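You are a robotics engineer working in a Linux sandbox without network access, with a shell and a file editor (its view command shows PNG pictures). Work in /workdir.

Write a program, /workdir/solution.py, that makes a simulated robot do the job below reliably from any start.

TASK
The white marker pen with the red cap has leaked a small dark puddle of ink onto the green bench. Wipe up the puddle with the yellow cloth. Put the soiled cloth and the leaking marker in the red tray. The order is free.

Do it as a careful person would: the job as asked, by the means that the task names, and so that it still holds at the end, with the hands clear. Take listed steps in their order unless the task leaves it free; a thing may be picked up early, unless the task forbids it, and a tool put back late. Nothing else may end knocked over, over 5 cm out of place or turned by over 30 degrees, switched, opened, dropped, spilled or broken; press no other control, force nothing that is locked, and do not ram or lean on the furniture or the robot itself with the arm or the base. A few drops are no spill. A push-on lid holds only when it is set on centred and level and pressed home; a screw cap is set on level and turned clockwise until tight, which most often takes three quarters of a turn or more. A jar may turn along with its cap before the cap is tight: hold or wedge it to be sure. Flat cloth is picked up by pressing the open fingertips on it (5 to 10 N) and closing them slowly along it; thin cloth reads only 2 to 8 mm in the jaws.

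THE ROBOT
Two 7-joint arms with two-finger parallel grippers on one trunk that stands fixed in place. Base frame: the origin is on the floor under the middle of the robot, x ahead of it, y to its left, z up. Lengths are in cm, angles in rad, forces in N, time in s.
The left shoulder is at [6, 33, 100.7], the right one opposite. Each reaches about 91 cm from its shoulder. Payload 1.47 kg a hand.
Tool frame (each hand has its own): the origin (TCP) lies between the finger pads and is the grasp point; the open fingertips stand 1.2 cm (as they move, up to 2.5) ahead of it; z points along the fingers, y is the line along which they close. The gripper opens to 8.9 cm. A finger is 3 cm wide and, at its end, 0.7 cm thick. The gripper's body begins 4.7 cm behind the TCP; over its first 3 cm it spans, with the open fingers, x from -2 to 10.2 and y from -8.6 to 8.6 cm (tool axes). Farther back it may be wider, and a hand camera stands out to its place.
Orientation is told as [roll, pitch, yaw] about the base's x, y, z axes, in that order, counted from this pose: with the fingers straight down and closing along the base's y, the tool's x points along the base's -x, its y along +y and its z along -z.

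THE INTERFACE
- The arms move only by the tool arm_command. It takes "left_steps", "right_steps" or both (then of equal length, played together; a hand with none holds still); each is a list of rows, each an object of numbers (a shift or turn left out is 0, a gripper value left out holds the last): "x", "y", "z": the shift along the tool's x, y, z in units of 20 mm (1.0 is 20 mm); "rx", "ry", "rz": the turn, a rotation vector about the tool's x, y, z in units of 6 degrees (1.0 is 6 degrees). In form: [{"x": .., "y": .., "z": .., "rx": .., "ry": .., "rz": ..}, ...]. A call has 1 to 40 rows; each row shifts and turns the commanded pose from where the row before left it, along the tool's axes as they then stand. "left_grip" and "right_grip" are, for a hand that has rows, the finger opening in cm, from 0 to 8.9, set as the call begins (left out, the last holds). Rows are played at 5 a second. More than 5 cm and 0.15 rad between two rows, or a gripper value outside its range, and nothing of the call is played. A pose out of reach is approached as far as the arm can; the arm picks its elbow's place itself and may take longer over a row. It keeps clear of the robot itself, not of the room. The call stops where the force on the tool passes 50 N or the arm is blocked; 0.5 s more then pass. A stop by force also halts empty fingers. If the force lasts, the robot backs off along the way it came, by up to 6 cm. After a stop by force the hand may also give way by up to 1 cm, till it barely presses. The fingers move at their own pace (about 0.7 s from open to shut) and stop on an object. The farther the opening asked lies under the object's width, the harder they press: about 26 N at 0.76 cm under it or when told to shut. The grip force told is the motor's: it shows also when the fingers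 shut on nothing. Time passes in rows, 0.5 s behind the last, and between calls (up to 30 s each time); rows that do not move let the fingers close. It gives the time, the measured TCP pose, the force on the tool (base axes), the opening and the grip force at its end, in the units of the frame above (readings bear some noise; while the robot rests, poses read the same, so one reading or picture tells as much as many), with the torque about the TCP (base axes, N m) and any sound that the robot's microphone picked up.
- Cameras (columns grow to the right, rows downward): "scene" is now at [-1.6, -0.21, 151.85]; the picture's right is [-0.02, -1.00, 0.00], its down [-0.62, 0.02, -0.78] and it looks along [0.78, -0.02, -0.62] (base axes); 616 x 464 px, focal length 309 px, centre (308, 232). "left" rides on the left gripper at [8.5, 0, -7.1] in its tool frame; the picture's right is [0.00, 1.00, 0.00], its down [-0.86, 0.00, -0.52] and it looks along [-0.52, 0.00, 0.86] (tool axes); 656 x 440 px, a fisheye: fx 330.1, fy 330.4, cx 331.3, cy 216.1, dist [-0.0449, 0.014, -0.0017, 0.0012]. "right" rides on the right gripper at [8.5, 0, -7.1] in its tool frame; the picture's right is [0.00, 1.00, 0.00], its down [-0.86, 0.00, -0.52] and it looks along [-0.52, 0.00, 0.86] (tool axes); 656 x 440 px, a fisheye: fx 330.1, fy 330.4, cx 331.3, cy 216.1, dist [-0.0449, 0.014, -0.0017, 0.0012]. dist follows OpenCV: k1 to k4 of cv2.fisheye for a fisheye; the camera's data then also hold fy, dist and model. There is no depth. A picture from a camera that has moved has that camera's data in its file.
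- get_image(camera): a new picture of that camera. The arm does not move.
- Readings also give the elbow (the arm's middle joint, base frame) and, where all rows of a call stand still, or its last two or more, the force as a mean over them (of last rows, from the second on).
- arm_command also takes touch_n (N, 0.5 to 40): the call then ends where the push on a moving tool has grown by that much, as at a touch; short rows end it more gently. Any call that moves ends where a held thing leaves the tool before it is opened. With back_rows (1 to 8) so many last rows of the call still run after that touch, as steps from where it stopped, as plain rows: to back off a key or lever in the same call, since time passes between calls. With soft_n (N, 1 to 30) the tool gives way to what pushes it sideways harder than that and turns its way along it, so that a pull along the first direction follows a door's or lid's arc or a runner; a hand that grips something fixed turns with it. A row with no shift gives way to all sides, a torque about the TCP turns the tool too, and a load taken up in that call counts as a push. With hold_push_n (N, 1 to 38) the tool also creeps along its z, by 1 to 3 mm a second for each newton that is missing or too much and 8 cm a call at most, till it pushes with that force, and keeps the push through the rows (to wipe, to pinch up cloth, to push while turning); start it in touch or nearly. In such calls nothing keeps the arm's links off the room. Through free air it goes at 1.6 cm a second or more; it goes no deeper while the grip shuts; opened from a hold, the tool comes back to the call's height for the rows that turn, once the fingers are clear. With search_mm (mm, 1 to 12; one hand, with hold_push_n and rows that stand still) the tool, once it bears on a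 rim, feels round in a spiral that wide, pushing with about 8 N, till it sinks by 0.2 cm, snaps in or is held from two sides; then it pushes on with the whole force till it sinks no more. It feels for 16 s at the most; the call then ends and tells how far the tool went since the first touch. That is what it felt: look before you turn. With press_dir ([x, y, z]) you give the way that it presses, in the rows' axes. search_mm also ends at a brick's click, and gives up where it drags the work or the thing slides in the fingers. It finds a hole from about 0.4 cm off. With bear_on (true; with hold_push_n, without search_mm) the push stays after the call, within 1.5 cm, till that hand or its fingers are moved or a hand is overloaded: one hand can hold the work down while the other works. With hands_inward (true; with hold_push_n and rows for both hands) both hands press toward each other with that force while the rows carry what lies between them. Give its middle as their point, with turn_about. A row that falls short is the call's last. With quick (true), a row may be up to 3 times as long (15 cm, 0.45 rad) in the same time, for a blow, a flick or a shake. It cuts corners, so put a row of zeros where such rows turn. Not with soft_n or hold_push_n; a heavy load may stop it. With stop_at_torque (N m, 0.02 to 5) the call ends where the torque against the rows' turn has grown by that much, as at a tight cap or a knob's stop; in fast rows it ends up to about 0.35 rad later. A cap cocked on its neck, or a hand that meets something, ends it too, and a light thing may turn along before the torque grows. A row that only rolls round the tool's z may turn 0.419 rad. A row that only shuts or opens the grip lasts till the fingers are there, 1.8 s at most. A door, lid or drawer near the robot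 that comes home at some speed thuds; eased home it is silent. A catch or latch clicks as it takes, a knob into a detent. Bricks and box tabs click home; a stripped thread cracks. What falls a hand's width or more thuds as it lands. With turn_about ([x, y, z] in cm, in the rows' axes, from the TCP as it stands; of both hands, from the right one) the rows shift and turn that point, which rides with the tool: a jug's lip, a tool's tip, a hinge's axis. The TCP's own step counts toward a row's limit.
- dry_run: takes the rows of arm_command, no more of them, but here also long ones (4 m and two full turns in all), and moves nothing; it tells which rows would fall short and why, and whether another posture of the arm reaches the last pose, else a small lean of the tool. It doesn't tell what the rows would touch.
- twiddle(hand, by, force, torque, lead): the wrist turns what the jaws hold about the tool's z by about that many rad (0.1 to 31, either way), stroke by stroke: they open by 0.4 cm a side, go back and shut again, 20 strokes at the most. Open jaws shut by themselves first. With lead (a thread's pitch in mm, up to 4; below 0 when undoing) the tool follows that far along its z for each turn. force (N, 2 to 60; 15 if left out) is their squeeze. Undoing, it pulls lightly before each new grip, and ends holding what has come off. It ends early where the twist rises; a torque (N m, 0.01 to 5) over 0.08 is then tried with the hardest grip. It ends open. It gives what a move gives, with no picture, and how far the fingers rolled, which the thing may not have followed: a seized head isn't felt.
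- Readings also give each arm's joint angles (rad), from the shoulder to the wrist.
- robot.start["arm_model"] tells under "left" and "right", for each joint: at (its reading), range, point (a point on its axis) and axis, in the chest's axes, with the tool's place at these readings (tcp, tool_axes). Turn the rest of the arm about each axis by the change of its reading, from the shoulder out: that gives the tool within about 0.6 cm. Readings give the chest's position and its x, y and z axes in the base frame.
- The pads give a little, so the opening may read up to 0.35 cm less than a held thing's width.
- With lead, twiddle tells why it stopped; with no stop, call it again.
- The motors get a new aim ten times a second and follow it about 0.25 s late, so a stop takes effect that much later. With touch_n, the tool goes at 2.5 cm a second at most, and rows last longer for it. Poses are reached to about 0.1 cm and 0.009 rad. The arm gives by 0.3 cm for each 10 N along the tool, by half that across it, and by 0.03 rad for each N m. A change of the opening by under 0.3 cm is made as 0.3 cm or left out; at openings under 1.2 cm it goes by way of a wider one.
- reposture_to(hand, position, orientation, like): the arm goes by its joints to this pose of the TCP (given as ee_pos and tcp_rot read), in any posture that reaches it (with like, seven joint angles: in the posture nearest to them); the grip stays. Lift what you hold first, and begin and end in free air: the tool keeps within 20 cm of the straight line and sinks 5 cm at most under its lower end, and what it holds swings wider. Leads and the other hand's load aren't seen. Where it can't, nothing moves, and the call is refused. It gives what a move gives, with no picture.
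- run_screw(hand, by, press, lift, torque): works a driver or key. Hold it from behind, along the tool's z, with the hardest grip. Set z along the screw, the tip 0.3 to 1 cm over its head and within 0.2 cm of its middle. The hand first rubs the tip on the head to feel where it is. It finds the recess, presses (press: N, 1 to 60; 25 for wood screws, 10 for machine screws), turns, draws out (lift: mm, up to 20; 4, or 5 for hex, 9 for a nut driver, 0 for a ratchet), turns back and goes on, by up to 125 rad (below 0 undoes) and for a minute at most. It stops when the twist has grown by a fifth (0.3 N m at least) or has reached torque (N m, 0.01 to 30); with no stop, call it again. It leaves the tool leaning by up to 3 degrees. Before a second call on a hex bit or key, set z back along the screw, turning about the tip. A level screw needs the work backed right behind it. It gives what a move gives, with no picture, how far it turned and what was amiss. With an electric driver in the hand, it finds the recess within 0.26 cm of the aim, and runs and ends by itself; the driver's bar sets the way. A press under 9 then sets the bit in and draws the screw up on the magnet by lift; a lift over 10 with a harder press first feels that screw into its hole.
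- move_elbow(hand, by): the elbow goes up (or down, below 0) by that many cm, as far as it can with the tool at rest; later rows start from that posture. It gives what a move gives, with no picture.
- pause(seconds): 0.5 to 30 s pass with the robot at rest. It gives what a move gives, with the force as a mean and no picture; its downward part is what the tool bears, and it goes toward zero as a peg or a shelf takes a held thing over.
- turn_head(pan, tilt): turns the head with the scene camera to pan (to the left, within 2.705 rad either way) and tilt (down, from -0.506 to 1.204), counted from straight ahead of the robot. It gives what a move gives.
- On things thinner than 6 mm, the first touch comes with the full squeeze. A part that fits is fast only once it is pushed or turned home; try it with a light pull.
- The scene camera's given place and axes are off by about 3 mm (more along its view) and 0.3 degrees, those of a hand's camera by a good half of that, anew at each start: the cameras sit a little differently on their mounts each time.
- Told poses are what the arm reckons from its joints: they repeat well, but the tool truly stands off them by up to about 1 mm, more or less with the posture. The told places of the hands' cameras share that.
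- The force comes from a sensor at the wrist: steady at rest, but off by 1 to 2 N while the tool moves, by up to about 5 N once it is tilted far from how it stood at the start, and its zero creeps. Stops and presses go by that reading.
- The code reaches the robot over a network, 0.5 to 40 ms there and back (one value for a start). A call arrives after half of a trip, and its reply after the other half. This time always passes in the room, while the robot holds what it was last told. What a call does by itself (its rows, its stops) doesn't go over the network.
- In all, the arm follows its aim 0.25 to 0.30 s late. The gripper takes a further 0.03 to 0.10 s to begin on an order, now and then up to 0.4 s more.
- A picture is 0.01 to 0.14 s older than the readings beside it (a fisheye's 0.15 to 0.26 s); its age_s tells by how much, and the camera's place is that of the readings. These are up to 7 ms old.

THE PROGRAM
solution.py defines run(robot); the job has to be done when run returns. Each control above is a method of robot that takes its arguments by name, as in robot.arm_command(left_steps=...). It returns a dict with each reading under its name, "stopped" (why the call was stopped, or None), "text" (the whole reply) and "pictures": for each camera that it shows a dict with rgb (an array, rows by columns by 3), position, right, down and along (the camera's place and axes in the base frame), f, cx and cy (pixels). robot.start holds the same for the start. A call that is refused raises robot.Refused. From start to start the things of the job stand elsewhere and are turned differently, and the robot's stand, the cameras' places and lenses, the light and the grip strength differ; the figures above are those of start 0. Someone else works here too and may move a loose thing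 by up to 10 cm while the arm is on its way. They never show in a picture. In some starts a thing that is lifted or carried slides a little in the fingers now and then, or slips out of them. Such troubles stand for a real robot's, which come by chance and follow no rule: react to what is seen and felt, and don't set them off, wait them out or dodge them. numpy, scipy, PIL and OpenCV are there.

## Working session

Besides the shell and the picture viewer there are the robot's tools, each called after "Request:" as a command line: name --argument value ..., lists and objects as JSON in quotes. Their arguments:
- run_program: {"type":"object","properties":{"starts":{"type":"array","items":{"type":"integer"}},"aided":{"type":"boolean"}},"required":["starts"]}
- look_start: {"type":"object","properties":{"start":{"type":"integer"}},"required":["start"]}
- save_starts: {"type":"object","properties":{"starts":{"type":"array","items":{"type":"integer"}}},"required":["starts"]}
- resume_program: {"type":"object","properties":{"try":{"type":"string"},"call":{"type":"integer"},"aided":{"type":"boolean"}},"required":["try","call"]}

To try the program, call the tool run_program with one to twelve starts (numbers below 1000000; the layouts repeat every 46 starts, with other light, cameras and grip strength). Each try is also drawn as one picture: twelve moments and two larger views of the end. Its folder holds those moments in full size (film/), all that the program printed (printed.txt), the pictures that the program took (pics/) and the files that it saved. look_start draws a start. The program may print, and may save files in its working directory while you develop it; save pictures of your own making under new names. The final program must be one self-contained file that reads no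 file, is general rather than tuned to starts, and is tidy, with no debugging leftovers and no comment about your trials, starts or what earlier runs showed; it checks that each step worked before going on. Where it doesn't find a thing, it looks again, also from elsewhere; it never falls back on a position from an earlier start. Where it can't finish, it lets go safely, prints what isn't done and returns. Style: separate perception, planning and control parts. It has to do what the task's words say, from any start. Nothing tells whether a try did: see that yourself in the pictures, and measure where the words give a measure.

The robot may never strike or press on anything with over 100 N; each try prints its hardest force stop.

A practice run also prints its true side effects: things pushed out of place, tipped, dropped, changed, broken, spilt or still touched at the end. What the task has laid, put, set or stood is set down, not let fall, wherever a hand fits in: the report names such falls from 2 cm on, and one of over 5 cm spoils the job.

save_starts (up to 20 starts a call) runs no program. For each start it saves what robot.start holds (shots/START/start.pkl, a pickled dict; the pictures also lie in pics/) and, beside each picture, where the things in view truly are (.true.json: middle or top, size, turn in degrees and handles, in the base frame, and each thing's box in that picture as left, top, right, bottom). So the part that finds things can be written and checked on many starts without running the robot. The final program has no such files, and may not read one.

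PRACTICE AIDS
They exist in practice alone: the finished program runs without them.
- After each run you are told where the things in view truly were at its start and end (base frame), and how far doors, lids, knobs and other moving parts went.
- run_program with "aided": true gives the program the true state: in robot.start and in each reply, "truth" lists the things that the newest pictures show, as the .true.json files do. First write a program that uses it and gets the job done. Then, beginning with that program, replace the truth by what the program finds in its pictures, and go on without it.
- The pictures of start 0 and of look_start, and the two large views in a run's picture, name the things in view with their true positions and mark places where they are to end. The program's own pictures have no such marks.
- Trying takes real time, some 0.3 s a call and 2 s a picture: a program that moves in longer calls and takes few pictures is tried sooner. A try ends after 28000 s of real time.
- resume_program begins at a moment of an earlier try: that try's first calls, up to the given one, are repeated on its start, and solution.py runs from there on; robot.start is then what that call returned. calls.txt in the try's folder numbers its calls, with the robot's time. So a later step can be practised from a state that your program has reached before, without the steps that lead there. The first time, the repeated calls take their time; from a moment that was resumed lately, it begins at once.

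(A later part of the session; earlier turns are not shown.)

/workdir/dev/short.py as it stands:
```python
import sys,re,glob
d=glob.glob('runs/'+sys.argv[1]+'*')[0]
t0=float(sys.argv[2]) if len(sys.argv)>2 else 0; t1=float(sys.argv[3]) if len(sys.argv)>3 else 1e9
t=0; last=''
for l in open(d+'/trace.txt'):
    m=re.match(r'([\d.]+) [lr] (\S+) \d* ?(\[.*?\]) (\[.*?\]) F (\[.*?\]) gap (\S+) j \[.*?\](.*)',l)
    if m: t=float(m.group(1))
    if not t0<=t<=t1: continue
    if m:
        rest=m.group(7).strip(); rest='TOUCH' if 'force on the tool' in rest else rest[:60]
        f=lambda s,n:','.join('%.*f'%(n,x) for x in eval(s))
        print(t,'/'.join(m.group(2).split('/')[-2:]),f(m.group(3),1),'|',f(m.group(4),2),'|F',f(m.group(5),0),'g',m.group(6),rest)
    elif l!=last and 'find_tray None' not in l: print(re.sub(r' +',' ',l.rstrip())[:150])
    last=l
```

```bash
cd /workdir; cat src/d_control.py
```

```text
# ------------------------------------------------------------------- control

class Setback(Exception):
    """A step did not work; it may be tried again after a new look."""


class Rig:
    """The robot with its newest readings."""

    def __init__(self, robot):
        self.robot = robot
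        self.readings = robot.start

    def call(self, control, **arguments):
        """Runs one of the robot's controls; tells why it was stopped, if it was."""
        try:
            self.readings = getattr(self.robot, control)(**arguments)
        except self.robot.Refused as refusal:
            raise Setback(f'a move was refused: {refusal}') from refusal
        return self.readings['stopped']

    def command(self, **arguments):
        return self.call('arm_command', **arguments)

    def view(self, camera):
        return View(self.robot.get_image(camera=camera)['pictures'][camera])

    def head_view(self, point):
        """Turns the head towards a point and takes a picture."""
        sight = point - self.robot.start['pictures']['scene']['position']
        tilt = np.arctan2(-sight[2], np.hypot(*sight[:2]))
        self.robot.turn_head(pan=bearing(sight), tilt=float(np.clip(tilt, -0.5, 1.2)))
        return self.view('scene')


class Arm:
    """One arm, moved from pose to pose; speeds are in cm a row."""

    ROWS_A_CALL = 40
    TURN_A_ROW = 0.12

    def __init__(self, rig, side):
        self.rig, self.side = rig, side
        self.reach = Reach(side, rig.robot.start)
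        self.yaw = 0.0
        self.unwound = False
        self.load = None
        self.least_gap = 0.0

    def reading(self, name):
        return self.rig.readings[f'{self.side}_{name}']

    @property
    def pose(self):
        axes = Rotation.from_euler('xyz', self.reading('tcp_rot')).as_matrix() @ FINGERS_DOWN
        return Pose.from_axes(self.reading('ee_pos'), axes, self.yaw)

    @property
    def gap(self):
        return self.reading('finger_gap')

    def view(self):
        return self.rig.view(self.side)

    def rows_through(self, poses, speed):
        steps = [self.pose]
        for target in poses:
            start = steps[-1]
            turn = abs(target.yaw - start.yaw) + distance(target.lean, start.lean)
            count = int(np.ceil(max(distance(start.position, target.position) / speed, turn / self.TURN_A_ROW, 1e-6)))
            steps += [start.towards(target, (i + 1) / count) for i in range(count)]
        rows = []
        for before, after in zip(steps, steps[1:]):
            shift = before.axes.T @ (after.position - before.position) / 2.0
            turn = Rotation.from_matrix(before.axes.T @ after.axes).as_rotvec() / np.radians(6)
            rows.append(dict(zip(('x', 'y', 'z', 'rx', 'ry', 'rz'), map(float, (*shift, *turn)))))
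        return rows, [step.yaw for step in steps]

    def play(self, rows, yaws=None, opening=None, push=None, touch=None):
        """Plays the rows; tells whether they all ran."""
        options = {}
        if opening is not None:
            options[f'{self.side}_grip'] = float(opening)
        if push:
            options.update(hold_push_n=push, press_dir=[float(part) for part in self.pose.axes.T @ -UP])
        if touch:
            options.update(touch_n=touch)
        batch = self.ROWS_A_CALL if yaws is None or np.ptp(yaws) < 2.8 else 22
        for first in range(0, len(rows), batch):
            stopped = self.rig.command(**{f'{self.side}_steps': rows[first:first + batch]}, **options)
            self.yaw = self.pose.yaw
            if stopped and self.load:
                self.rig.command(**{f'{self.side}_steps': [{}] * 3})
            self.check_load()
            if stopped:
                return False
        return True

    def check_load(self):
        if self.load and self.gap < self.least_gap:
            lost, self.load = self.load, None
            raise Setback(f'the {lost} slipped out of the {self.side} hand')

    def miss(self, target):
        pose = self.pose
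        return distance(pose.position, target.position) + 12 * distance(pose.axes, target.axes)

    def move(self, target, speed=3.5, opening=None, slack=0.35):
        """Goes to the pose through free air and makes sure that it got there."""
        if not target:
            raise Setback(f'a place is out of the {self.side} arm\'s reach')
        for _ in range(2):
            if self.miss(target) < slack and (opening is None or abs(opening - self.gap) < 0.3):
                return
            if not self.play(*self.rows_through([target], speed), opening=opening):
                raise Setback(f'the {self.side} hand was stopped on its way')
        if self.miss(target) > max(slack, 2.5):
            self.unwound = False
            raise Setback(f'the {self.side} hand did not get to its place')

    def unwind(self):
        """Goes by the joints to the ready pose, in a posture that leaves all of them room to turn."""
        ready = self.reach.ready()
        self.move(self.reach.drawn_in(self.pose.backed_to(ready.position[2])), slack=4.0)
        self.rig.call('reposture_to', hand=self.side, position=ready.position.tolist(),
                      orientation=[0.0, 0.0, ready.yaw], like=self.reach.plain_posture(ready))
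        self.yaw, self.unwound = ready.yaw, True

    def feel(self, target, force=4.0, speed=0.5):
        """Goes towards the pose until a touch repeats at one place; tells how far short it ended."""
        short = np.inf
        for _ in range(4):
            arrived = self.play(*self.rows_through([target], speed), touch=force)
            before, short = short, distance(self.pose.position, target.position)
            if arrived or before - short < 0.2:
                break
        return short

    def slide(self, spots, push, speed=1.0):
        """Slides the fingertips through the spots while pressing down."""
        pose = self.pose
        poses = [pose.shifted(at_height(spot - pose.tip[:2], 0.0)) for spot in spots]
        self.play([{}] * 4, push=push)
        if not self.play(self.rows_through(poses, speed)[0], push=push):
            raise Setback('a stroke along the bench was stopped')

    def set_opening(self, opening, push=None):
        self.play([{}] * 2, opening=opening, push=push)

    def grasp(self, name, least_gap):
        """Takes note of what the shut fingers hold."""
        if self.gap < least_gap:
            raise Setback(f'the {self.side} hand missed the {name}')
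        self.load, self.least_gap = name, least_gap

    def release(self, opening):
        self.load = None
        self.set_opening(opening)
        self.play([{}] * 2)
```

```bash
cd /workdir; cat src/e_job.py
```

```text
# ----------------------------------------------------------------------- job

class Job:
    """The order of the steps, what is known of the bench, and the checks."""

    CRUISE = 21.0
    TRIES = 8
    WIPES = 4
    PUSHES = 4
    ROLLS = 6
    WIPING_ROOM = 4.0
    INK_LEFT = 0.03

    def __init__(self, robot):
        self.rig = Rig(robot)
        self.arms = [Arm(self.rig, side) for side in ('right', 'left')]
        self.worker, self.helper = self.arms
        self.bench = self.tray = self.puddle = self.ink = None
        self.marker_place = self.cloth_place = self.tray_home = None
        self.bins = np.zeros(WORK_AREA.shape, bool)
        self.views = []
        self.blocked = []
        self.cloth_hang = 0.0
        self.cloth_aim = np.zeros(2)
        self.wipes = self.pushes = 0
        self.to_do = {'wiping up the puddle', 'putting the marker in the tray', 'putting the cloth in the tray'}

    @property
    def room(self):
        return Room(self.bench, self.tray, self.bins)

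    # Getting about and looking

    def travel(self, arm, target, opening=None):
        """Out to cruising height, across, and in to the target."""
        if not target:
            raise Setback(f'a place is out of the {arm.side} arm\'s reach')
        leaving, arriving = (arm.reach.drawn_in(pose.backed_to(self.bench + self.CRUISE))
                             for pose in (arm.pose, target))
        arm.move(leaving, slack=1.5)
        arm.move(arriving, opening=opening, slack=1.5)
        arm.move(target)

    def park(self, arm):
        parking = arm.reach.parking()
        if distance(arm.pose.position, parking.position) > 3:
            self.travel(arm, parking)
            arm.unwound = False

    def look_at(self, spot, arm=None):
        """A hand camera's view from above a spot on the bench."""
        arm = arm or self.worker
        if not arm.unwound:
            arm.unwind()
        self.travel(arm, plan_look(arm.reach, self.room, at_height(spot, self.bench), arm.yaw), opening=FULL_OPENING)
        return self.remember(arm.view())

    def remember(self, view):
        """Keeps the first and the newest few views of the bench."""
        self.views.append(view)
        del self.views[4:-4]
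        return view

    def looks_around(self, first):
        """Views of one place after another: the given one, then all along the bench."""
        if first is not None:
            yield self.look_at(first)
        for aside in (-8, 14, 34):
            yield self.look_at(self.tray.centre + (-16, aside))
        yield self.look_at(self.tray.centre)
        self.park(self.worker)
        yield self.remember(self.rig.head_view(at_height(self.tray.centre, self.bench)))
        yield self.look_at(self.tray.centre + (-14, 42), self.helper)
        self.park(self.helper)

    def search(self, name, finder, last_place):
        """A thing and the view that shows it."""
        for view in self.looks_around(last_place):
            thing = finder(view)
            if thing:
                self.park(self.helper)
                return thing, view
        raise Setback(f'the {name} is nowhere to be seen')

    def see_tray(self, *views):
        """Takes the tray's place from these views if they show it; tells how far it was off."""
        tray = find_tray(views, self.bench, self.tray)
        if not tray:
            return None
        shift = distance(tray.centre, self.tray.centre)
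        self.tray = tray
        return shift

    def look_into_tray(self):
        for _ in range(3):
            view = self.look_at(self.tray.centre)
            shift = self.see_tray(view)
            if shift is None:
                self.see_tray(self.rig.head_view(at_height(self.tray.centre, self.bench)))
            elif shift < 4:
                return view
        raise Setback('the tray is not to be seen')

    def see_marker(self, view):
        return find_marker(view, self.bench + MARKER_RADIUS, self.tray)

    def see_cloth(self, view):
        return find_cloth(view, self.bench + 0.3)

    def bench_maps(self, with_puddle=True):
        """Distances on WORK_AREA to anything but bare bench, and to small loose things."""
        loose = find_loose_things(self.views, self.bench)
        taken = ~find_bare_bench(self.views, self.bench) | loose
        if not with_puddle:
            dry = ~WORK_AREA.grown(self.puddle.mask(WORK_AREA), 2.0)
            loose, taken = loose & dry, taken & dry
        taken |= self.tray.signed_distance(WORK_AREA.xy) < 0
        return WORK_AREA.signed_distance(taken), WORK_AREA.signed_distance(loose)

    def free_spot(self, arms, near, room_needed):
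        return plan_free_spot([arm.reach for arm in arms], self.room, self.bench_maps()[0], near, room_needed)

    # Survey

    def first_views(self):
        """The start's pictures, then those from other directions of head and hands."""
        yield [View(picture) for picture in self.rig.robot.start['pictures'].values()]
        for ahead, aside in product((62.0, 40.0), (0.0, 20.0, -20.0)):
            for arm in self.arms:
                place = at_height((ahead - 16, aside + 24 * arm.reach.outward), arm.reach.shoulder[2] + 12)
                arm.move(arm.reach.aim(place, 0.0, arm.reach.easy_yaw(place)))
            scene = self.rig.head_view(np.array([ahead, aside, self.worker.reach.shoulder[2] - 25]))
            yield [scene] + [arm.view() for arm in self.arms]

    def survey(self):
        for views in self.first_views():
            bench = find_bench_height(views)
            tray = bench and find_tray(views, bench)
            if tray:
                break
        else:
            raise Setback('the bench with the tray and the cloth is not to be seen')
        self.bench, self.tray, self.views = bench, tray, views
        self.worker, self.helper = sorted(self.arms, key=lambda arm: distance(arm.reach.shoulder[:2], tray.centre))
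        self.park(self.helper)
        self.feel_bench()
        views = sorted(self.views, key=lambda view: view.position[2])
        marker = next(filter(None, map(self.see_marker, views)), None)
        cloth = max(filter(None, map(self.see_cloth, views)), key=lambda patch: patch.area, default=None)
        self.marker_place = marker and marker.centre
        self.cloth_place = cloth and cloth.centre
        self.tray = find_tray(views, self.bench) or tray
        self.tray_home = self.tray.centre

    def feel_bench(self):
        """Sharpens the bench's height with a light touch on a bare spot before the tray."""
        arm = self.worker
        place = self.tray.centre - 16 * heading(arm.reach.bearing_of(self.tray.centre))
        view = self.look_at(place)
        self.bins = find_bins(view, self.bench, self.tray.centre)
        bare_distance = WORK_AREA.signed_distance(~find_bare_bench([view], self.bench))
        spot = plan_free_spot([arm.reach], self.room, bare_distance, place, 5.5)
        if spot is None:
            return
        pose = arm.reach.aim(at_height(spot, self.bench), FINGERTIP, arm.reach.easy_yaw(spot))
        self.travel(arm, pose.shifted(4 * UP), opening=MARKER_OPENING)
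        arm.feel(pose.shifted(-2 * UP), speed=0.3)
        felt = arm.pose.carry(hand_outline(MARKER_OPENING))[:, 2].min()
        if abs(felt - self.bench) < 1.5:
            self.bench = felt

    def locate_puddle(self):
        """Finds the puddle in two views, and takes its outline from above."""
        rough = find_puddle(self.views, self.bench)
        for view in self.looks_around(rough and rough.centre):
            rough = find_puddle(self.views, self.bench)
            if rough:
                self.park(self.helper)
                if distance(self.worker.pose.tip[:2], rough.centre) > 8:
                    view = self.look_at(rough.centre)
                blots = [Patch(WORK_AREA.xy[blob], WORK_AREA.cell) for blob in find_blots(view, self.bench)]
                self.puddle = next((blot for blot in blots if distance(blot.centre, rough.centre) < 2), rough)
                self.ink = self.puddle
                return
        raise Setback('the puddle is nowhere to be seen')

    # The tray

    def push_tray_from(self, points, gap):
        """Pushes the tray by a wall, with both fingers, until it stands so far from the points."""
        arm = self.worker
        self.pushes += 1
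        push = plan_tray_push(arm.reach, self.room, points, gap, self.tray_home, self.bench_maps()[1], arm.yaw)
        if not push:
            raise Setback('no clear way to push the tray aside')
        first, last = push
        self.travel(arm, first.backed(5), opening=FULL_OPENING)
        if arm.feel(first) > 0.5:
            raise Setback('the hand met something beside the tray')
        arm.feel(last, force=12)
        arm.move(arm.pose.towards(first, 0.4), speed=1.0)
        self.look_into_tray()

    # The marker

    def stow_marker(self):
        marker, view = self.search('marker', self.see_marker, self.marker_place)
        self.marker_place = marker.centre
        self.see_tray(view)
        if not self.marker_is_in_tray(marker):
            self.lay_marker_in_tray(self.pick_up_marker(view))
        marker = self.see_marker(self.look_into_tray())
        if not marker or not self.marker_is_in_tray(marker):
            raise Setback('the marker is not seen in the tray')
        self.marker_place = marker.centre
        self.to_do.discard('putting the marker in the tray')

    def marker_is_in_tray(self, marker):
        barrel_ends = marker.along(np.array([-0.5, 0.5]) * BARREL_LENGTH)
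        return self.tray.signed_distance(barrel_ends).max() < -1

    def line_up_on_marker(self, view):
        """Plans the approach anew from nearer by until the marker is seen to lie as planned."""
        arm = self.worker
        approach = marker = None
        if distance(arm.pose.tip[:2], self.marker_place) > 8:
            view = self.look_at(self.marker_place)
        self.bins |= find_bins(view, self.bench, self.tray.centre)
        for _ in range(6):
            planned_for, marker = marker, self.see_marker(view)
            if not marker:
                raise Setback('the marker is no longer where it was')
            self.marker_place = marker.centre
            tray_shift = self.see_tray(view) or 0.0
            if approach and np.abs(marker.axis(0) - planned_for.axis(0)).max() < 0.9 and tray_shift < 1:
                sideways = heading(marker.angle + np.pi / 2)
                offset = (approach.pose.tip[:2] - marker.centre) @ heading(marker.angle)
                error = (marker.along(offset) - planned_for.along(offset)) @ sideways
                return replace(approach, pose=approach.pose.shifted(at_height(error * sideways, 0.0))), marker
            approach = (plan_marker_grasp(arm.reach, self.room, marker, arm.yaw, self.blocked)
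                        or plan_rolling(arm.reach, self.room, marker, arm.yaw))
            if not approach:
                raise Setback('no clear way to the marker')
            self.travel(arm, approach.pose.backed(STANDOFF), opening=approach.opening)
            view = arm.view()
        raise Setback('the marker does not lie still')

    def come_down(self, pose):
        """Lowers the fingertips until they touch what the pose has them on."""
        arm = self.worker
        arm.move(pose.backed(8))
        if arm.feel(pose.backed(1.0)) > 0.5 or arm.feel(pose.backed(-1.0), speed=0.2) > 1.5:
            self.blocked.append(pose)
            raise Setback('the hand met something on its way to the marker')

    def pick_up_marker(self, view):
        """Lifts the marker, after rolling it off a wall if need be; gives its axis in the tool frame."""
        arm = self.worker
        for _ in range(self.ROLLS):
            approach, marker = self.line_up_on_marker(view)
            self.come_down(approach.pose)
            if approach.stroke is None:
                break
            arm.slide([arm.pose.tip[:2] + approach.stroke], push=4, speed=0.3)
            view = self.look_at(self.marker_place)
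        else:
            raise Setback('the marker does not come away from the wall')
        held = (marker.axis(self.room.floor_under(marker.centre) + MARKER_RADIUS) - arm.pose.position) @ arm.pose.axes
        arm.set_opening(0.0)
        arm.grasp('marker', 1.2)
        held = self.measure_hold(held * (1, 0, 1), arm.view())
        arm.move(arm.pose.backed(6), speed=1.5, slack=1.0)
        return held

    def measure_hold(self, held, view):
        shift = find_marker_shift(view, self.worker.pose.carry(held[[0, -1]]))
        return held + shift * (held[-1] - held[0]) / MARKER_LENGTH

    def lay_marker_in_tray(self, held):
        arm = self.worker
        for _ in range(4):
            placing = plan_marker_placing(arm.reach, self.room, held, arm.yaw)
            if not placing:
                raise Setback('no clear way to lay the marker in the tray')
            for pose in plan_low_route(arm.reach, self.room, arm.pose, placing, held):
                arm.move(pose, speed=2.0, slack=0.8)
            self.marker_place = placing.carry(held).mean(0)[:2]
            view = arm.view()
            planned_for, held = held, self.measure_hold(held, view)
            if (self.see_tray(view, self.rig.view('scene')) or 0.0) + distance(held[0], planned_for[0]) < 1.1:
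                break
        if arm.feel(placing) > 2.0:
            raise Setback('the marker met something above the tray\'s floor')
        arm.release(MARKER_OPENING)
        arm.move(arm.pose.backed(10), speed=2.0, slack=1.5)

    # The cloth

    @property
    def must_wipe(self):
        return bool(self.ink) and self.wipes < self.WIPES

    @property
    def tray_is_in_the_way(self):
        return (self.must_wipe and self.pushes < self.PUSHES
                and self.tray.signed_distance(self.puddle.centre) < self.WIPING_ROOM)

    def use_and_stow_cloth(self):
        while self.tray_is_in_the_way:
            self.push_tray_from(self.puddle.centre, self.WIPING_ROOM + 0.6)
        cloth, view = self.search('cloth', self.see_cloth, self.cloth_place)
        self.cloth_place = cloth.centre
        if self.must_wipe or not self.cloth_is_in_tray(view):
            self.fetch_cloth(cloth)
            if self.must_wipe:
                self.wipe()
            self.lay_cloth_in_tray()
        view = self.look_into_tray()
        cloth = self.see_cloth(view)
        if not cloth:
            raise Setback('the cloth is not seen in the tray')
        self.cloth_place = cloth.centre
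        if not self.cloth_is_in_tray(view):
            self.cloth_aim = np.clip(self.tray.centre - cloth.centre, -2.5, 2.5)
            raise Setback('the cloth hangs out of the tray')
        self.to_do.discard('putting the cloth in the tray')

    def cloth_is_in_tray(self, view):
        cloth = find_cloth(view, self.bench + TRAY_HEIGHT)
        return bool(cloth) and np.mean(self.tray.signed_distance(cloth.points) < 0.0) > 0.98

    def fetch_cloth(self, cloth):
        """Leaves the cloth hanging from the worker's hand; the helper brings it nearer if need be."""
        if plan_pinch(self.worker.reach, self.room, cloth, self.bench_maps()[1], self.worker.yaw):
            self.pick_up_cloth(self.worker, cloth)
            return
        arm = self.helper
        spot = self.free_spot(self.arms, cloth.centre, 9.0)
        if spot is None:
            raise Setback('no place to pass the cloth from hand to hand')
        self.park(self.worker)
        arm.unwind()
        self.pick_up_cloth(arm, cloth)
        self.land_cloth(arm, arm.reach.aim(at_height(spot, self.bench), FINGERTIP, arm.yaw))
        arm.release(CLOTH_OPENING)
        self.park(arm)
        self.pick_up_cloth(self.worker, self.search('cloth', self.see_cloth, spot)[0])

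    def pick_up_cloth(self, arm, cloth):
        loose_distance = self.bench_maps()[1]
        for _ in range(5):
            pinch = plan_pinch(arm.reach, self.room, cloth, loose_distance, arm.yaw)
            if not pinch:
                raise Setback('no clear pinch on the cloth')
            self.travel(arm, pinch.backed(17), opening=CLOTH_OPENING)
            planned_for, cloth = cloth, self.see_cloth(arm.view())
            if not cloth:
                raise Setback('the cloth is no longer where it was')
            self.cloth_place = cloth.centre
            if distance(cloth.centre, planned_for.centre) < 1.5:
                break
        arm.move(pinch.backed(4.5))
        if arm.feel(pinch.shifted(-1.2 * UP)) > 4.5:
            raise Setback('the hand met something on its way to the cloth')
        arm.play([{}] * 4, push=7)
        for opening in np.arange(CLOTH_OPENING - 1, -0.5, -1.0):
            arm.set_opening(opening, push=7)
        arm.grasp('cloth', 0.08)
        lay_flat = cloth.area > 280
        self.cloth_hang = np.linalg.norm(cloth.points - pinch.tip[:2], axis=1).max() if lay_flat else 17.0
        self.dangle(arm, arm.pose)

    def dangle(self, arm, pose):
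        """Takes the cloth to above the pose, where it hangs clear of the tray's rim."""
        tip = at_height(pose.tip, self.bench + TRAY_HEIGHT + self.cloth_hang + 1.0)
        arm.move(arm.reach.aim(tip, FINGERTIP, pose.yaw, np.linalg.norm(pose.lean)), speed=2.5, slack=1.5)

    def land_cloth(self, arm, pose):
        """Carries the hanging cloth over the pose and lowers it until the fingers bear on it."""
        if not pose:
            raise Setback('no clear place to set the cloth down')
        self.dangle(arm, pose)
        self.cloth_place = pose.tip[:2]
        arm.move(pose.shifted((TRAY_HEIGHT + 2) * UP), speed=2.0, slack=1.0)
        if arm.feel(pose.shifted(-0.5 * UP)) > 3.5:
            raise Setback('the cloth met something above the bench')

    def line_up_on_puddle(self):
        """Takes the hanging cloth to above the run-up, and gives that pose."""
        arm = self.worker
        for _ in range(3):
            maps = self.bench_maps(with_puddle=False)
            run_up = plan_run_up(arm.reach, self.room, self.puddle.centre, *maps, arm.yaw)
            if not run_up:
                break
            self.dangle(arm, run_up)
            tray_shift = self.see_tray(arm.view(), self.rig.view('scene')) or 0.0
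            if self.tray_is_in_the_way:
                raise Setback('the tray has come to stand too near the puddle')
            if tray_shift < 1.5:
                return run_up
        raise Setback('no clear way to slide the cloth over the puddle')

    def wipe(self):
        """Slides the cloth over the ink from beside it, and looks, until none is left."""
        arm = self.worker
        run_up = self.line_up_on_puddle()
        while self.must_wipe:
            self.land_cloth(arm, run_up)
            arm.slide(plan_strokes(run_up.tip[:2], self.ink.centre, self.tray), push=6)
            self.wipes += 1
            self.dangle(arm, arm.pose)
            self.dangle(arm, run_up)
            self.check_ink(arm.view())

    def check_ink(self, view):
        ink = find_ink(view, self.bench, self.puddle)
        if ink is not None:
            self.ink = ink if ink.area > self.INK_LEFT else None
        if not self.ink:
            self.to_do.discard('wiping up the puddle')

    def lay_cloth_in_tray(self):
        arm = self.worker
        for _ in range(4):
            aside = np.zeros(2)
            if self.marker_place is not None and self.tray.signed_distance(self.marker_place) < 0:
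                aside = 0.25 * (self.tray.centre - self.marker_place)
            placing = plan_cloth_placing(arm.reach, self.room, self.tray.centre + aside + self.cloth_aim, arm.yaw)
            if not placing:
                raise Setback('no clear way to lay the cloth in the tray')
            self.dangle(arm, placing)
            self.cloth_place = self.tray.centre
            if (self.see_tray(arm.view(), self.rig.view('scene')) or 0.0) < 1.2:
                break
        arm.move(placing.shifted(5 * UP), speed=1.5, slack=1.0)
        arm.feel(placing)
        arm.release(5.0)
        arm.move(arm.pose.backed(12), speed=1.5, slack=1.5)

    # Recovery and the whole

    def free_hands(self):
        """Sets down whatever a hand still holds, and draws the hands up clear of the bench."""
        for arm in self.arms:
            if arm.load:
                self.set_down(arm)
            pose = arm.pose
            if self.bench and pose.position[2] < self.bench + self.CRUISE - 3:
                clear = arm.reach.drawn_in(pose.backed_to(self.bench + self.CRUISE))
                arm.play(*arm.rows_through([clear], 1.5), opening=max(arm.gap, MARKER_OPENING))
        if self.bench:
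            self.park(self.helper)

    def set_down(self, arm):
        name, pose = arm.load, arm.pose
        spot = self.free_spot([arm], pose.tip[:2], 8.0)
        try:
            if spot is not None:
                over = arm.reach.drawn_in(pose.backed_to(self.bench + self.CRUISE))
                arm.move(over, speed=2.0, slack=1.5)
                arm.move(arm.reach.aim(at_height(spot, over.tip[2]), FINGERTIP, arm.reach.easy_yaw(spot)), speed=2.0)
        except Setback as setback:
            print(f'while setting the {name} down: {setback}')
        arm.load = None
        pose = arm.pose
        arm.feel(pose.shifted(UP * (self.bench - pose.tip[2])))
        arm.release(MARKER_OPENING + 1)
        setattr(self, f'{name}_place', arm.pose.tip[:2])

    def persist(self, step):
        """Tries a step until it works; tells whether it did."""
        for _ in range(self.TRIES):
            try:
                step()
                return True
            except Setback as setback:
                print(f'{step.__name__}: {setback}')
                self.free_hands()
        return False

    def check_the_end(self):
        """Looks again at what may have changed, or stayed hidden, while the cloth was handled."""
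        marker = self.see_marker(self.views[-1])
        if marker and not self.marker_is_in_tray(marker):
            self.marker_place = marker.centre
            self.to_do.add('putting the marker in the tray')
            self.persist(self.stow_marker)
        if self.ink:
            self.check_ink(self.look_at(self.puddle.centre))

    def run(self):
        try:
            if self.persist(self.survey):
                for step in (self.stow_marker, self.locate_puddle, self.use_and_stow_cloth, self.check_the_end):
                    self.persist(step)
        except Setback as setback:
            print(f'stopped: {setback}')
        print('not done: ' + ', '.join(sorted(self.to_do)) if self.to_do else 'done')


def run(robot):
    Job(robot).run()
```

```bash
cd /workdir; ls runs | tail -12; python3 dev/short.py 015_start4 | cut -c1-170 | tail -70
```

```text
014_start15
014_start22
014_start8
014_start9
015_start0
015_start13
015_start18
015_start22
015_start3
015_start4
015_start7
015_start9
 > find_marker [ 51.63 -22.72] -161.1
 > find_cloth [58.8 11.37] area 202.625
 > find_cloth [56.87 14.45] area 325.688
 > find_cloth [56.71 14.47] area 333.688
 > find_cloth [56.55 13.85] area 296.000
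 > find_tray [ 70.16 -22.04] 0.0
HOOK ('tray', 0.5, 0)
18.5 travel/move 51.0,-30.0,97.0 | -0.00,-0.01,-0.43 |F 0,0,0 g 2.96 
19.7 travel/move 51.6,-22.7,100.1 | -0.00,0.00,-0.44 |F 0,-0,0 g 8.85 
 > find_marker [ 51.31 -22.84] -161.1
 > find_tray [ 70.16 -22.04] 0.0
 > plan_marker_grasp [ 51.31 -22.84 78.51] yaw -161 lean [0. 0.] stroke None
25.0 travel/move 51.3,-22.8,97.1 | -0.00,-0.00,-2.81 |F 0,0,0 g 3.04 
26.0 travel/move 51.3,-22.9,91.5 | 0.00,0.00,-2.81 |F 0,0,0 g 3.04 
 > find_marker [ 50.68 -22.71] -160.9
27.4 come_down/move 51.3,-22.5,86.5 | 0.00,0.00,-2.81 |F 0,0,0 g 3.04 
30.8 come_down/feel 51.3,-22.5,79.5 | -0.00,0.00,-2.81 |F 0,0,0 g 3.04 
32.8 come_down/feel 51.3,-22.5,78.5 | 0.00,0.00,-2.82 |F -0,0,1 g 3.04 TOUCH
34.0 come_down/feel 51.2,-22.5,78.5 | 0.00,0.00,-2.82 |F 0,0,0 g 3.04 TOUCH
35.1 pick_up_marker/set_opening 51.2,-22.5,78.5 | -0.00,0.00,-2.82 |F -0,0,1 g 1.64 
 > find_marker_shift 0.25
36.6 pick_up_marker/move 51.2,-22.6,84.5 | 0.00,0.00,-2.82 |F 0,0,-0 g 1.64 
38.0 travel/move 51.0,-22.5,97.0 | 0.00,0.00,-2.82 |F -0,-0,-0 g 1.64 
39.8 travel/move 65.2,-34.8,97.1 | 0.00,0.00,-3.13 |F 0,-0,-0 g 1.64 
41.3 travel/move 65.0,-34.9,83.7 | 0.00,0.00,-3.14 |F 0,-0,-0 g 1.64 
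43.8 _hooked/feel 65.0,-34.9,78.7 | 0.00,0.00,-3.14 |F 0,0,-0 g 1.64 
44.9 release/set_opening 65.0,-35.0,78.8 | -0.00,-0.00,3.14 |F -1,-2,3 g 3.0 
45.9 _hooked/release 65.0,-35.0,78.8 | -0.01,-0.00,3.14 |F -1,-2,3 g 3.0 
46.8 _hooked/move 65.0,-34.9,83.7 | 0.00,-0.00,3.14 |F -0,-0,-1 g 3.04 
48.0 _hooked/move 65.0,-34.9,86.8 | 0.00,-0.00,3.14 |F 0,-0,0 g 0.0 
49.8 _hooked/move 64.2,-38.9,84.7 | -0.66,0.01,-3.13 |F 2,3,3 g 0.0 
51.1 _hooked/feel 64.2,-38.9,84.0 | -0.66,-0.00,-3.13 |F -0,0,0 g 0.0 TOUCH
52.1 _hooked/feel 64.2,-39.0,83.9 | -0.66,-0.00,-3.14 |F 0,0,0 g 0.0 TOUCH
53.4 _hooked/feel 64.2,-38.9,83.7 | -0.67,-0.00,3.14 |F 0,0,1 g 0.0 TOUCH
54.6 _hooked/feel 64.2,-38.9,83.7 | -0.66,0.00,3.14 |F -0,0,1 g 0.0 TOUCH
55.6 _hooked/move 64.1,-42.0,87.6 | -0.67,0.00,3.14 |F -0,0,-0 g 0.0 
56.9 travel/move 64.0,-49.5,97.1 | -0.67,0.00,3.14 |F -0,0,-0 g 0.0 
58.8 travel/move 64.2,-31.9,100.2 | 0.00,-0.00,3.14 |F 0,0,0 g 8.89 
TRUTH [('reject tray', [70.1, -21.6, 78.7], -1.0), ('marker pen', [64.7, -34.9, 76.9], 180.0)]
HOOK END
 > find_marker [ 64.52 -34.68] -179.7
 > find_tray [ 70.16 -22.04] 0.0
 > find_marker [ 64.52 -34.68] -179.7
 > find_tray [ 70.16 -22.04] 0.0
 > plan_marker_grasp [ 59.65 -35.21 79.31] yaw -182 lean [20. 12.] stroke None
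61.9 travel/move 53.0,-39.1,97.1 | -0.23,0.34,3.07 |F 0,0,0 g 3.04 
62.8 travel/move 55.2,-37.8,91.2 | -0.22,0.34,3.07 |F 0,-0,0 g 3.04 
 > find_marker [ 64.93 -34.94] -179.8
 > find_tray [ 70.16 -22.04] 0.0
64.3 come_down/move 56.9,-37.1,86.7 | -0.22,0.35,3.08 |F 0,0,1 g 3.04 
67.8 come_down/feel 59.4,-35.7,80.2 | -0.22,0.34,3.08 |F 0,0,0 g 3.04 
69.8 come_down/feel 59.6,-35.5,79.2 | -0.22,0.34,3.08 |F 0,-0,0 g 3.04 TOUCH
70.9 come_down/feel 59.6,-35.5,79.2 | -0.22,0.34,3.08 |F -0,0,1 g 3.04 TOUCH
72.0 pick_up_marker/set_opening 59.6,-35.5,79.2 | -0.22,0.34,3.08 |F 0,-0,0 g 2.03 
 > find_marker_shift 0.0
73.3 pick_up_marker/move 57.6,-36.6,84.7 | -0.23,0.34,3.07 |F 0,0,0 g 2.03 
 > plan_marker_placing [ 64.85 -20.54 79.83] yaw -180 lean [20. -0.]
 > plan_low_route [array([ 57.2, -36.9, 85.9]), array([ 62.6, -20.5, 85.9])]
74.1 lay_marker_in_tray/move 57.2,-36.9,85.9 | -0.23,0.34,3.07 |F 0,0,-0 g 2.03 
76.4 lay_marker_in_tray/move 62.6,-20.6,85.8 | 0.00,0.35,-3.14 |F 0,-0,0 g 2.03 
 > find_marker_shift 0.0
 > find_tray [ 70.16 -22.04] 0.0
80.2 lay_marker_in_tray/feel 64.8,-20.5,79.9 | 0.00,0.34,3.14 |F 0,0,-0 g 2.03 
81.3 release/set_opening 64.8,-20.5,79.9 | 0.00,0.34,3.14 |F 0,0,0 g 3.04 
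82.3 lay_marker_in_tray/release 64.8,-20.5,79.9 | 0.00,0.34,3.14 |F 0,0,0 g 3.04 
83.9 lay_marker_in_tray/move 61.4,-20.5,89.2 | 0.00,0.34,3.14 |F 0,0,0 g 3.04 
85.1 travel/move 58.5,-20.4,97.0 | 0.00,0.34,-3.14 |F 1,0,-0 g 3.04 
86.5 travel/move 70.1,-22.1,100.0 | 0.00,0.00,-3.14 |F 0,-0,-0 g 8.89 
 > find_tray [ 70.16 -22.04] 0.0
 > find_marker [ 71.37 -20.38] -179.1
```

```bash
cd /workdir; python3 dev/short.py 015_start22 | cut -c1-150 | awk '/HOOK END/{f=1} /TRUTH/{print} f' | grep -v 'find_tray' | head -90; cat runs/015_start22/printed.txt
```

```text
TRUTH []
HOOK END
 > find_marker [ 63.32 -21.63] 95.8
 > find_marker [ 63.32 -21.63] 95.8
 > plan_marker_grasp None
 > plan_rolling [ 60.82 -21.07 79.17] yaw -174 lean [ 37. -12.] stroke [-0.8998581 -0.09160254]
79.6 travel/move 46.7,-16.6,97.0 | 0.33,0.62,-2.93 |F -0,-0,-0 g 1.44 
80.8 travel/move 52.9,-18.4,89.2 | 0.32,0.61,-2.94 |F 0,0,-0 g 1.44 
 > find_marker [ 63.5 -22.13] 99.5
82.4 come_down/move 56.1,-19.4,85.4 | 0.32,0.62,-2.94 |F 0,0,0 g 1.44 
85.8 come_down/feel 60.4,-20.9,79.9 | 0.31,0.62,-2.94 |F -0,0,0 g 1.44 
87.5 come_down/feel 60.7,-21.1,79.5 | 0.31,0.62,-2.94 |F -0,-1,1 g 1.44 TOUCH
88.5 come_down/feel 60.8,-21.1,79.5 | 0.32,0.62,-2.94 |F -0,-0,0 g 1.44 TOUCH
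89.9 pick_up_marker/slide 60.8,-20.9,79.4 | 0.33,0.62,-2.93 |F -2,0,4 g 1.44 
91.3 pick_up_marker/slide 59.9,-21.3,79.2 | 0.32,0.62,-2.94 |F -0,0,0 g 1.44 
93.3 travel/move 45.9,-16.8,97.1 | 0.31,0.63,-2.94 |F 0,0,0 g 1.44 
99.7 travel/move 63.5,-22.2,99.9 | -0.00,0.00,-0.31 |F -0,0,0 g 8.88 
 > find_marker [ 62.85 -21.91] 96.7
 > plan_marker_grasp None
 > plan_rolling [ 60.65 -22.16 79.47] yaw -173 lean [36. 4.] stroke [-1.43740382 -0.16821841]
107.2 travel/move 48.0,-23.7,97.1 | 0.00,0.62,-3.03 |F 0,-0,-0 g 1.56 
108.4 travel/move 53.0,-23.0,90.0 | 0.00,0.63,-3.02 |F 0,0,-0 g 1.56 
 > find_marker [ 63.51 -21.38] 96.5
110.6 come_down/move 56.8,-22.6,86.0 | 0.00,0.63,-3.03 |F 0,0,0 g 1.56 
114.0 come_down/feel 60.8,-22.2,80.2 | 0.00,0.63,-3.02 |F 0,0,0 g 1.56 
115.9 come_down/feel 61.3,-22.1,79.7 | 0.00,0.63,-3.02 |F -1,-1,2 g 1.56 TOUCH
117.0 come_down/feel 61.3,-22.1,79.7 | 0.00,0.63,-3.02 |F -0,0,1 g 1.56 TOUCH
118.4 pick_up_marker/slide 61.3,-22.1,79.6 | 0.00,0.63,-3.02 |F -2,-0,5 g 1.56 
119.9 pick_up_marker/slide 59.8,-22.3,79.1 | -0.00,0.62,-3.02 |F -0,0,0 g 1.56 
122.7 travel/move 46.9,-23.8,97.0 | -0.01,0.62,-3.03 |F -0,0,-0 g 1.56 
128.9 travel/move 63.6,-21.4,100.1 | 0.00,-0.00,-0.29 |F 0,0,-0 g 8.88 
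 > find_marker [ 62.62 -21.75] 96.0
 > plan_marker_grasp None
 > plan_rolling [ 60.67 -21.95 79.64] yaw -174 lean [36. 4.] stroke [-1.97901911 -0.20798983]
136.7 travel/move 48.0,-23.3,97.0 | -0.00,0.63,-3.04 |F -0,0,0 g 1.44 
137.9 travel/move 53.1,-22.6,90.2 | 0.01,0.62,-3.03 |F -0,0,0 g 1.44 
 > find_marker [ 63.16 -21.4 ] 95.9
139.9 come_down/move 56.6,-22.5,86.0 | 0.00,0.63,-3.04 |F -0,0,-0 g 1.44 
143.2 come_down/feel 60.6,-21.9,80.6 | -0.01,0.63,-3.04 |F 0,0,0 g 1.44 
145.4 come_down/feel 61.3,-21.9,79.8 | -0.00,0.63,-3.04 |F -1,-0,2 g 1.48 TOUCH
146.6 come_down/feel 61.2,-21.9,79.8 | -0.01,0.63,-3.04 |F -0,0,1 g 1.48 TOUCH
148.0 pick_up_marker/slide 61.2,-21.9,79.8 | -0.00,0.63,-3.04 |F -2,-0,4 g 1.48 
150.0 pick_up_marker/slide 59.2,-22.1,79.0 | -0.01,0.63,-3.04 |F -0,0,0 g 1.44 
154.2 travel/move 46.3,-23.4,97.2 | -0.01,0.63,-3.04 |F -0,0,-0 g 1.44 
161.4 travel/move 63.1,-21.4,100.0 | -0.00,0.00,-0.30 |F -0,-0,0 g 8.84 
 > find_marker [ 62.38 -21.85] 96.1
 > plan_marker_grasp None
 > plan_rolling [ 60.67 -22.03 79.82] yaw -174 lean [36. 4.] stroke [-2.51850774 -0.26702441]
169.3 travel/move 48.2,-23.5,97.0 | 0.00,0.63,-3.03 |F -0,-0,-0 g 1.48 
170.5 travel/move 53.1,-22.9,90.4 | -0.00,0.63,-3.04 |F -0,0,-0 g 1.48 
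 > find_marker [ 63.08 -21.58] 95.6
172.6 come_down/move 56.7,-22.4,86.3 | 0.00,0.63,-3.03 |F 0,0,0 g 1.48 
176.0 come_down/feel 60.8,-22.0,80.6 | 0.00,0.63,-3.03 |F -0,0,0 g 1.48 
177.8 come_down/feel 61.3,-21.9,80.1 | 0.00,0.63,-3.04 |F -1,0,0 g 1.52 TOUCH
178.9 come_down/feel 61.2,-22.0,80.0 | 0.00,0.63,-3.04 |F -0,0,0 g 1.48 TOUCH
180.3 pick_up_marker/slide 61.2,-22.0,80.0 | 0.00,0.64,-3.04 |F -2,-0,4 g 1.48 
182.7 pick_up_marker/slide 58.7,-22.2,78.9 | 0.00,0.63,-3.04 |F 2,0,2 g 1.48 
186.0 travel/move 45.6,-23.5,96.9 | 0.00,0.63,-3.04 |F 0,-0,-0 g 1.48 
193.2 travel/move 63.0,-21.7,100.1 | 0.00,0.00,-0.31 |F 0,0,-0 g 8.88 
 > find_marker [ 62.12 -21.85] 95.9
 > plan_marker_grasp None
 > plan_rolling [ 60.64 -22.01 80. ] yaw -174 lean [36. 4.] stroke [-3.05914237 -0.31511225]
200.8 travel/move 48.3,-23.4,97.1 | -0.00,0.63,-3.03 |F -0,-0,-0 g 1.48 
202.0 travel/move 53.1,-22.7,90.5 | 0.00,0.63,-3.04 |F 0,0,0 g 1.48 
 > find_marker [ 62.76 -21.46] 95.9
204.0 come_down/move 56.7,-22.5,86.5 | 0.01,0.63,-3.04 |F -0,0,0 g 1.48 
207.4 come_down/feel 60.7,-22.0,80.8 | -0.01,0.63,-3.04 |F -0,0,-0 g 1.48 
209.0 come_down/feel 61.1,-22.0,80.2 | -0.01,0.63,-3.04 |F -0,0,-0 g 1.48 TOUCH
210.2 come_down/feel 61.2,-21.9,80.2 | -0.01,0.63,-3.05 |F 0,-0,-0 g 1.48 TOUCH
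211.5 pick_up_marker/slide 61.2,-21.8,80.0 | 0.00,0.63,-3.04 |F -2,0,5 g 1.48 
214.3 pick_up_marker/slide 58.4,-22.3,78.9 | -0.01,0.64,-3.04 |F 3,1,3 g 1.48 
217.7 travel/move 45.1,-23.7,96.8 | -0.01,0.62,-3.04 |F -0,0,0 g 1.48 
224.9 travel/move 62.6,-21.5,100.2 | 0.00,-0.00,-0.30 |F -0,0,0 g 8.88 
 > find_marker [ 62.34 -21.82] 95.8
 > plan_marker_grasp None
 > plan_rolling [ 60.62 -22. 79.82] yaw -174 lean [36. 4.] stroke [-2.51958956 -0.25661593]
232.9 travel/move 48.2,-23.2,97.0 | -0.00,0.63,-3.05 |F -0,0,-0 g 1.44 
234.2 travel/move 53.1,-22.9,90.3 | 0.00,0.63,-3.04 |F -0,-0,0 g 1.44 
 > find_marker [ 62.94 -21.65] 95.6
236.2 come_down/move 56.5,-22.2,86.3 | 0.01,0.63,-3.04 |F -0,0,-0 g 1.44 
239.8 come_down/feel 60.7,-22.1,80.6 | -0.01,0.63,-3.04 |F -0,0,0 g 1.44 
241.9 come_down/feel 61.2,-22.0,79.9 | -0.01,0.63,-3.04 |F -0,0,0 g 1.44 TOUCH
243.1 come_down/feel 61.3,-21.9,79.9 | 0.00,0.63,-3.04 |F -1,-1,1 g 1.44 TOUCH
244.5 pick_up_marker/slide 61.2,-21.9,79.8 | 0.00,0.63,-3.04 |F -1,0,4 g 1.44 
246.9 pick_up_marker/slide 59.0,-22.1,78.9 | 0.00,0.63,-3.04 |F 2,0,2 g 1.44 
250.4 travel/move 45.8,-23.5,96.8 | 0.00,0.62,-3.04 |F -0,0,-0 g 1.44 
256.8 travel/move 62.9,-21.5,100.2 | -0.00,-0.00,-0.31 |F -0,0,0 g 8.84 
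!! stow_marker: the marker does not come away from the wall
 > find_marker [ 62.46 -21.86] 96.1
 > find_marker [ 62.46 -21.86] 96.1
stow_marker: the marker does not come away from the wall
```

```bash
cd /workdir; python3 dev/short.py 015_start22 256 | cut -c1-150 | grep -v 'find_tray' | grep -v travel | head -60; python3 dev/short.py 015_start22 0 80 | grep find_tray | tail -3; ls runs/015_start22/pics | tail -40 | tr '\n' ' '
```

```text
!! stow_marker: the marker does not come away from the wall
 > find_marker [ 62.46 -21.86] 96.1
 > find_marker [ 62.46 -21.86] 96.1
 > plan_marker_grasp None
 > plan_rolling [ 60.74 -22.04 79.82] yaw -174 lean [36. 4.] stroke [-2.51838481 -0.2681813 ]
 > find_marker [ 62.9 -21.62] 95.6
268.9 come_down/move 56.5,-22.4,86.3 | 0.00,0.63,-3.04 |F -0,0,0 g 1.52 
272.4 come_down/feel 60.6,-22.1,80.6 | 0.00,0.63,-3.04 |F -0,0,0 g 1.52 
274.2 come_down/feel 61.2,-22.1,80.0 | 0.00,0.63,-3.04 |F -0,0,0 g 1.52 TOUCH
275.3 come_down/feel 61.1,-22.1,79.9 | 0.00,0.63,-3.04 |F -1,0,0 g 1.52 TOUCH
276.7 pick_up_marker/slide 61.1,-22.1,79.9 | -0.00,0.63,-3.04 |F -3,-0,5 g 1.52 
279.1 pick_up_marker/slide 58.8,-22.3,78.9 | -0.00,0.64,-3.04 |F 3,-0,4 g 1.52 
 > find_marker [ 62.52 -21.82] 96.2
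 > plan_marker_grasp None
 > plan_rolling [ 60.76 -21.56 79.79] yaw -174 lean [37. -4.] stroke [-2.51788367 -0.27284632]
 > find_marker [ 62.95 -21.62] 96.1
298.9 come_down/move 56.5,-21.0,86.2 | 0.16,0.63,-2.98 |F -0,0,0 g 1.52 
302.3 come_down/feel 60.6,-21.5,80.6 | 0.15,0.63,-2.98 |F -1,-0,-0 g 1.52 
304.1 come_down/feel 61.1,-21.5,80.1 | 0.16,0.62,-2.98 |F -1,-0,0 g 1.52 TOUCH
305.2 come_down/feel 61.0,-21.5,80.1 | 0.16,0.62,-2.98 |F -1,-0,0 g 1.48 TOUCH
306.6 pick_up_marker/slide 61.0,-21.5,80.1 | 0.16,0.63,-2.98 |F -2,0,4 g 1.48 
309.0 pick_up_marker/slide 58.5,-21.8,79.0 | 0.16,0.63,-2.98 |F 1,0,1 g 1.48 
 > find_marker [ 61.89 -21.9 ] 96.2
 > plan_marker_grasp None
 > plan_rolling [ 60.66 -22.03 80.17] yaw -174 lean [36. 4.] stroke [-3.59719779 -0.38773449]
 > find_marker [ 62.46 -21.51] 96.0
328.4 come_down/move 56.6,-22.5,86.6 | -0.00,0.63,-3.04 |F -0,0,-0 g 1.48 
331.8 come_down/feel 60.5,-22.0,81.0 | -0.01,0.63,-3.03 |F -0,0,0 g 1.48 
333.9 come_down/feel 61.2,-22.0,80.4 | -0.01,0.63,-3.03 |F -0,0,0 g 1.48 TOUCH
334.9 come_down/feel 61.2,-22.0,80.4 | -0.01,0.63,-3.03 |F -0,0,-0 g 1.48 TOUCH
336.3 pick_up_marker/slide 61.2,-22.0,80.4 | -0.01,0.63,-3.04 |F -2,-0,5 g 1.48 
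339.5 pick_up_marker/slide 57.7,-22.3,78.9 | 0.00,0.63,-3.03 |F 3,0,3 g 1.48 
 > find_marker [ 61.63 -22.06] 96.0
 > plan_marker_grasp [ 60.24 -17.72 79.33] yaw -86 lean [22. -8.] stroke None
 > find_marker [ 61.73 -22.14] 96.9
356.4 come_down/move 57.4,-16.6,86.7 | 0.37,-0.16,-1.53 |F -0,0,-0 g 2.96 
359.9 come_down/feel 59.9,-17.7,80.2 | 0.37,-0.17,-1.53 |F 0,0,-0 g 2.96 
361.8 come_down/feel 60.3,-17.8,79.3 | 0.37,-0.16,-1.53 |F -0,0,0 g 2.96 TOUCH
362.9 come_down/feel 60.3,-17.8,79.3 | 0.37,-0.16,-1.53 |F -0,-0,0 g 2.96 TOUCH
364.1 pick_up_marker/set_opening 60.3,-17.7,79.3 | 0.37,-0.16,-1.53 |F 0,1,1 g 1.76 
 > find_marker_shift -1.0
365.9 pick_up_marker/move 58.1,-16.9,84.8 | 0.37,-0.16,-1.53 |F -0,0,-1 g 1.76 
 > plan_marker_placing [ 69.62 -15.53 79.98] yaw 0 lean [10. -0.]
 > plan_low_route [array([ 57.6, -16.7, 85.9]), array([ 68.5, -15.5, 86. ])]
366.7 lay_marker_in_tray/move 57.6,-16.8,85.9 | 0.37,-0.16,-1.53 |F -0,0,-0 g 1.76 
370.3 lay_marker_in_tray/move 68.5,-15.4,86.1 | -0.01,-0.18,0.00 |F -0,-0,-0 g 1.76 
 > find_marker_shift 0.0
374.1 lay_marker_in_tray/feel 69.6,-15.5,79.9 | 0.00,-0.18,-0.00 |F -0,0,-0 g 1.76 
375.3 release/set_opening 69.6,-15.5,79.9 | 0.00,-0.18,-0.00 |F -0,0,-0 g 3.0 
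376.3 lay_marker_in_tray/release 69.6,-15.5,79.9 | 0.00,-0.18,-0.00 |F -0,0,0 g 3.0 
378.1 lay_marker_in_tray/move 67.8,-15.6,89.7 | 0.00,-0.18,-0.00 |F -0,-0,-0 g 3.0 
 > find_marker [ 76.03 -15.63] 179.9
 > find_tray [ 75.1 -17.03] 0.0
 > find_tray [ 75.1 -17.03] 0.0
 > find_tray [ 75.1 -17.03] 0.0
087_right.json 087_right.png 098_right.json 098_right.png 102_right.json 102_right.png 113_right.json 113_right.png 116_right.json 116_right.png 127_right.json 127_right.png 131_right.json 131_right.png 141_right.json 141_right.png 142_right.json 142_right.png 146_right.json 146_right.png 156_right.json 156_right.png 160_right.json 160_right.png 170_right.json 170_right.png 173_right.json 173_right.png 183_right.json 183_right.png 187_right.json 187_right.png 193_right.json 193_right.png 197_right.json 197_right.png 198_scene.json 198_scene.png 205_right.json 205_right.png 
```

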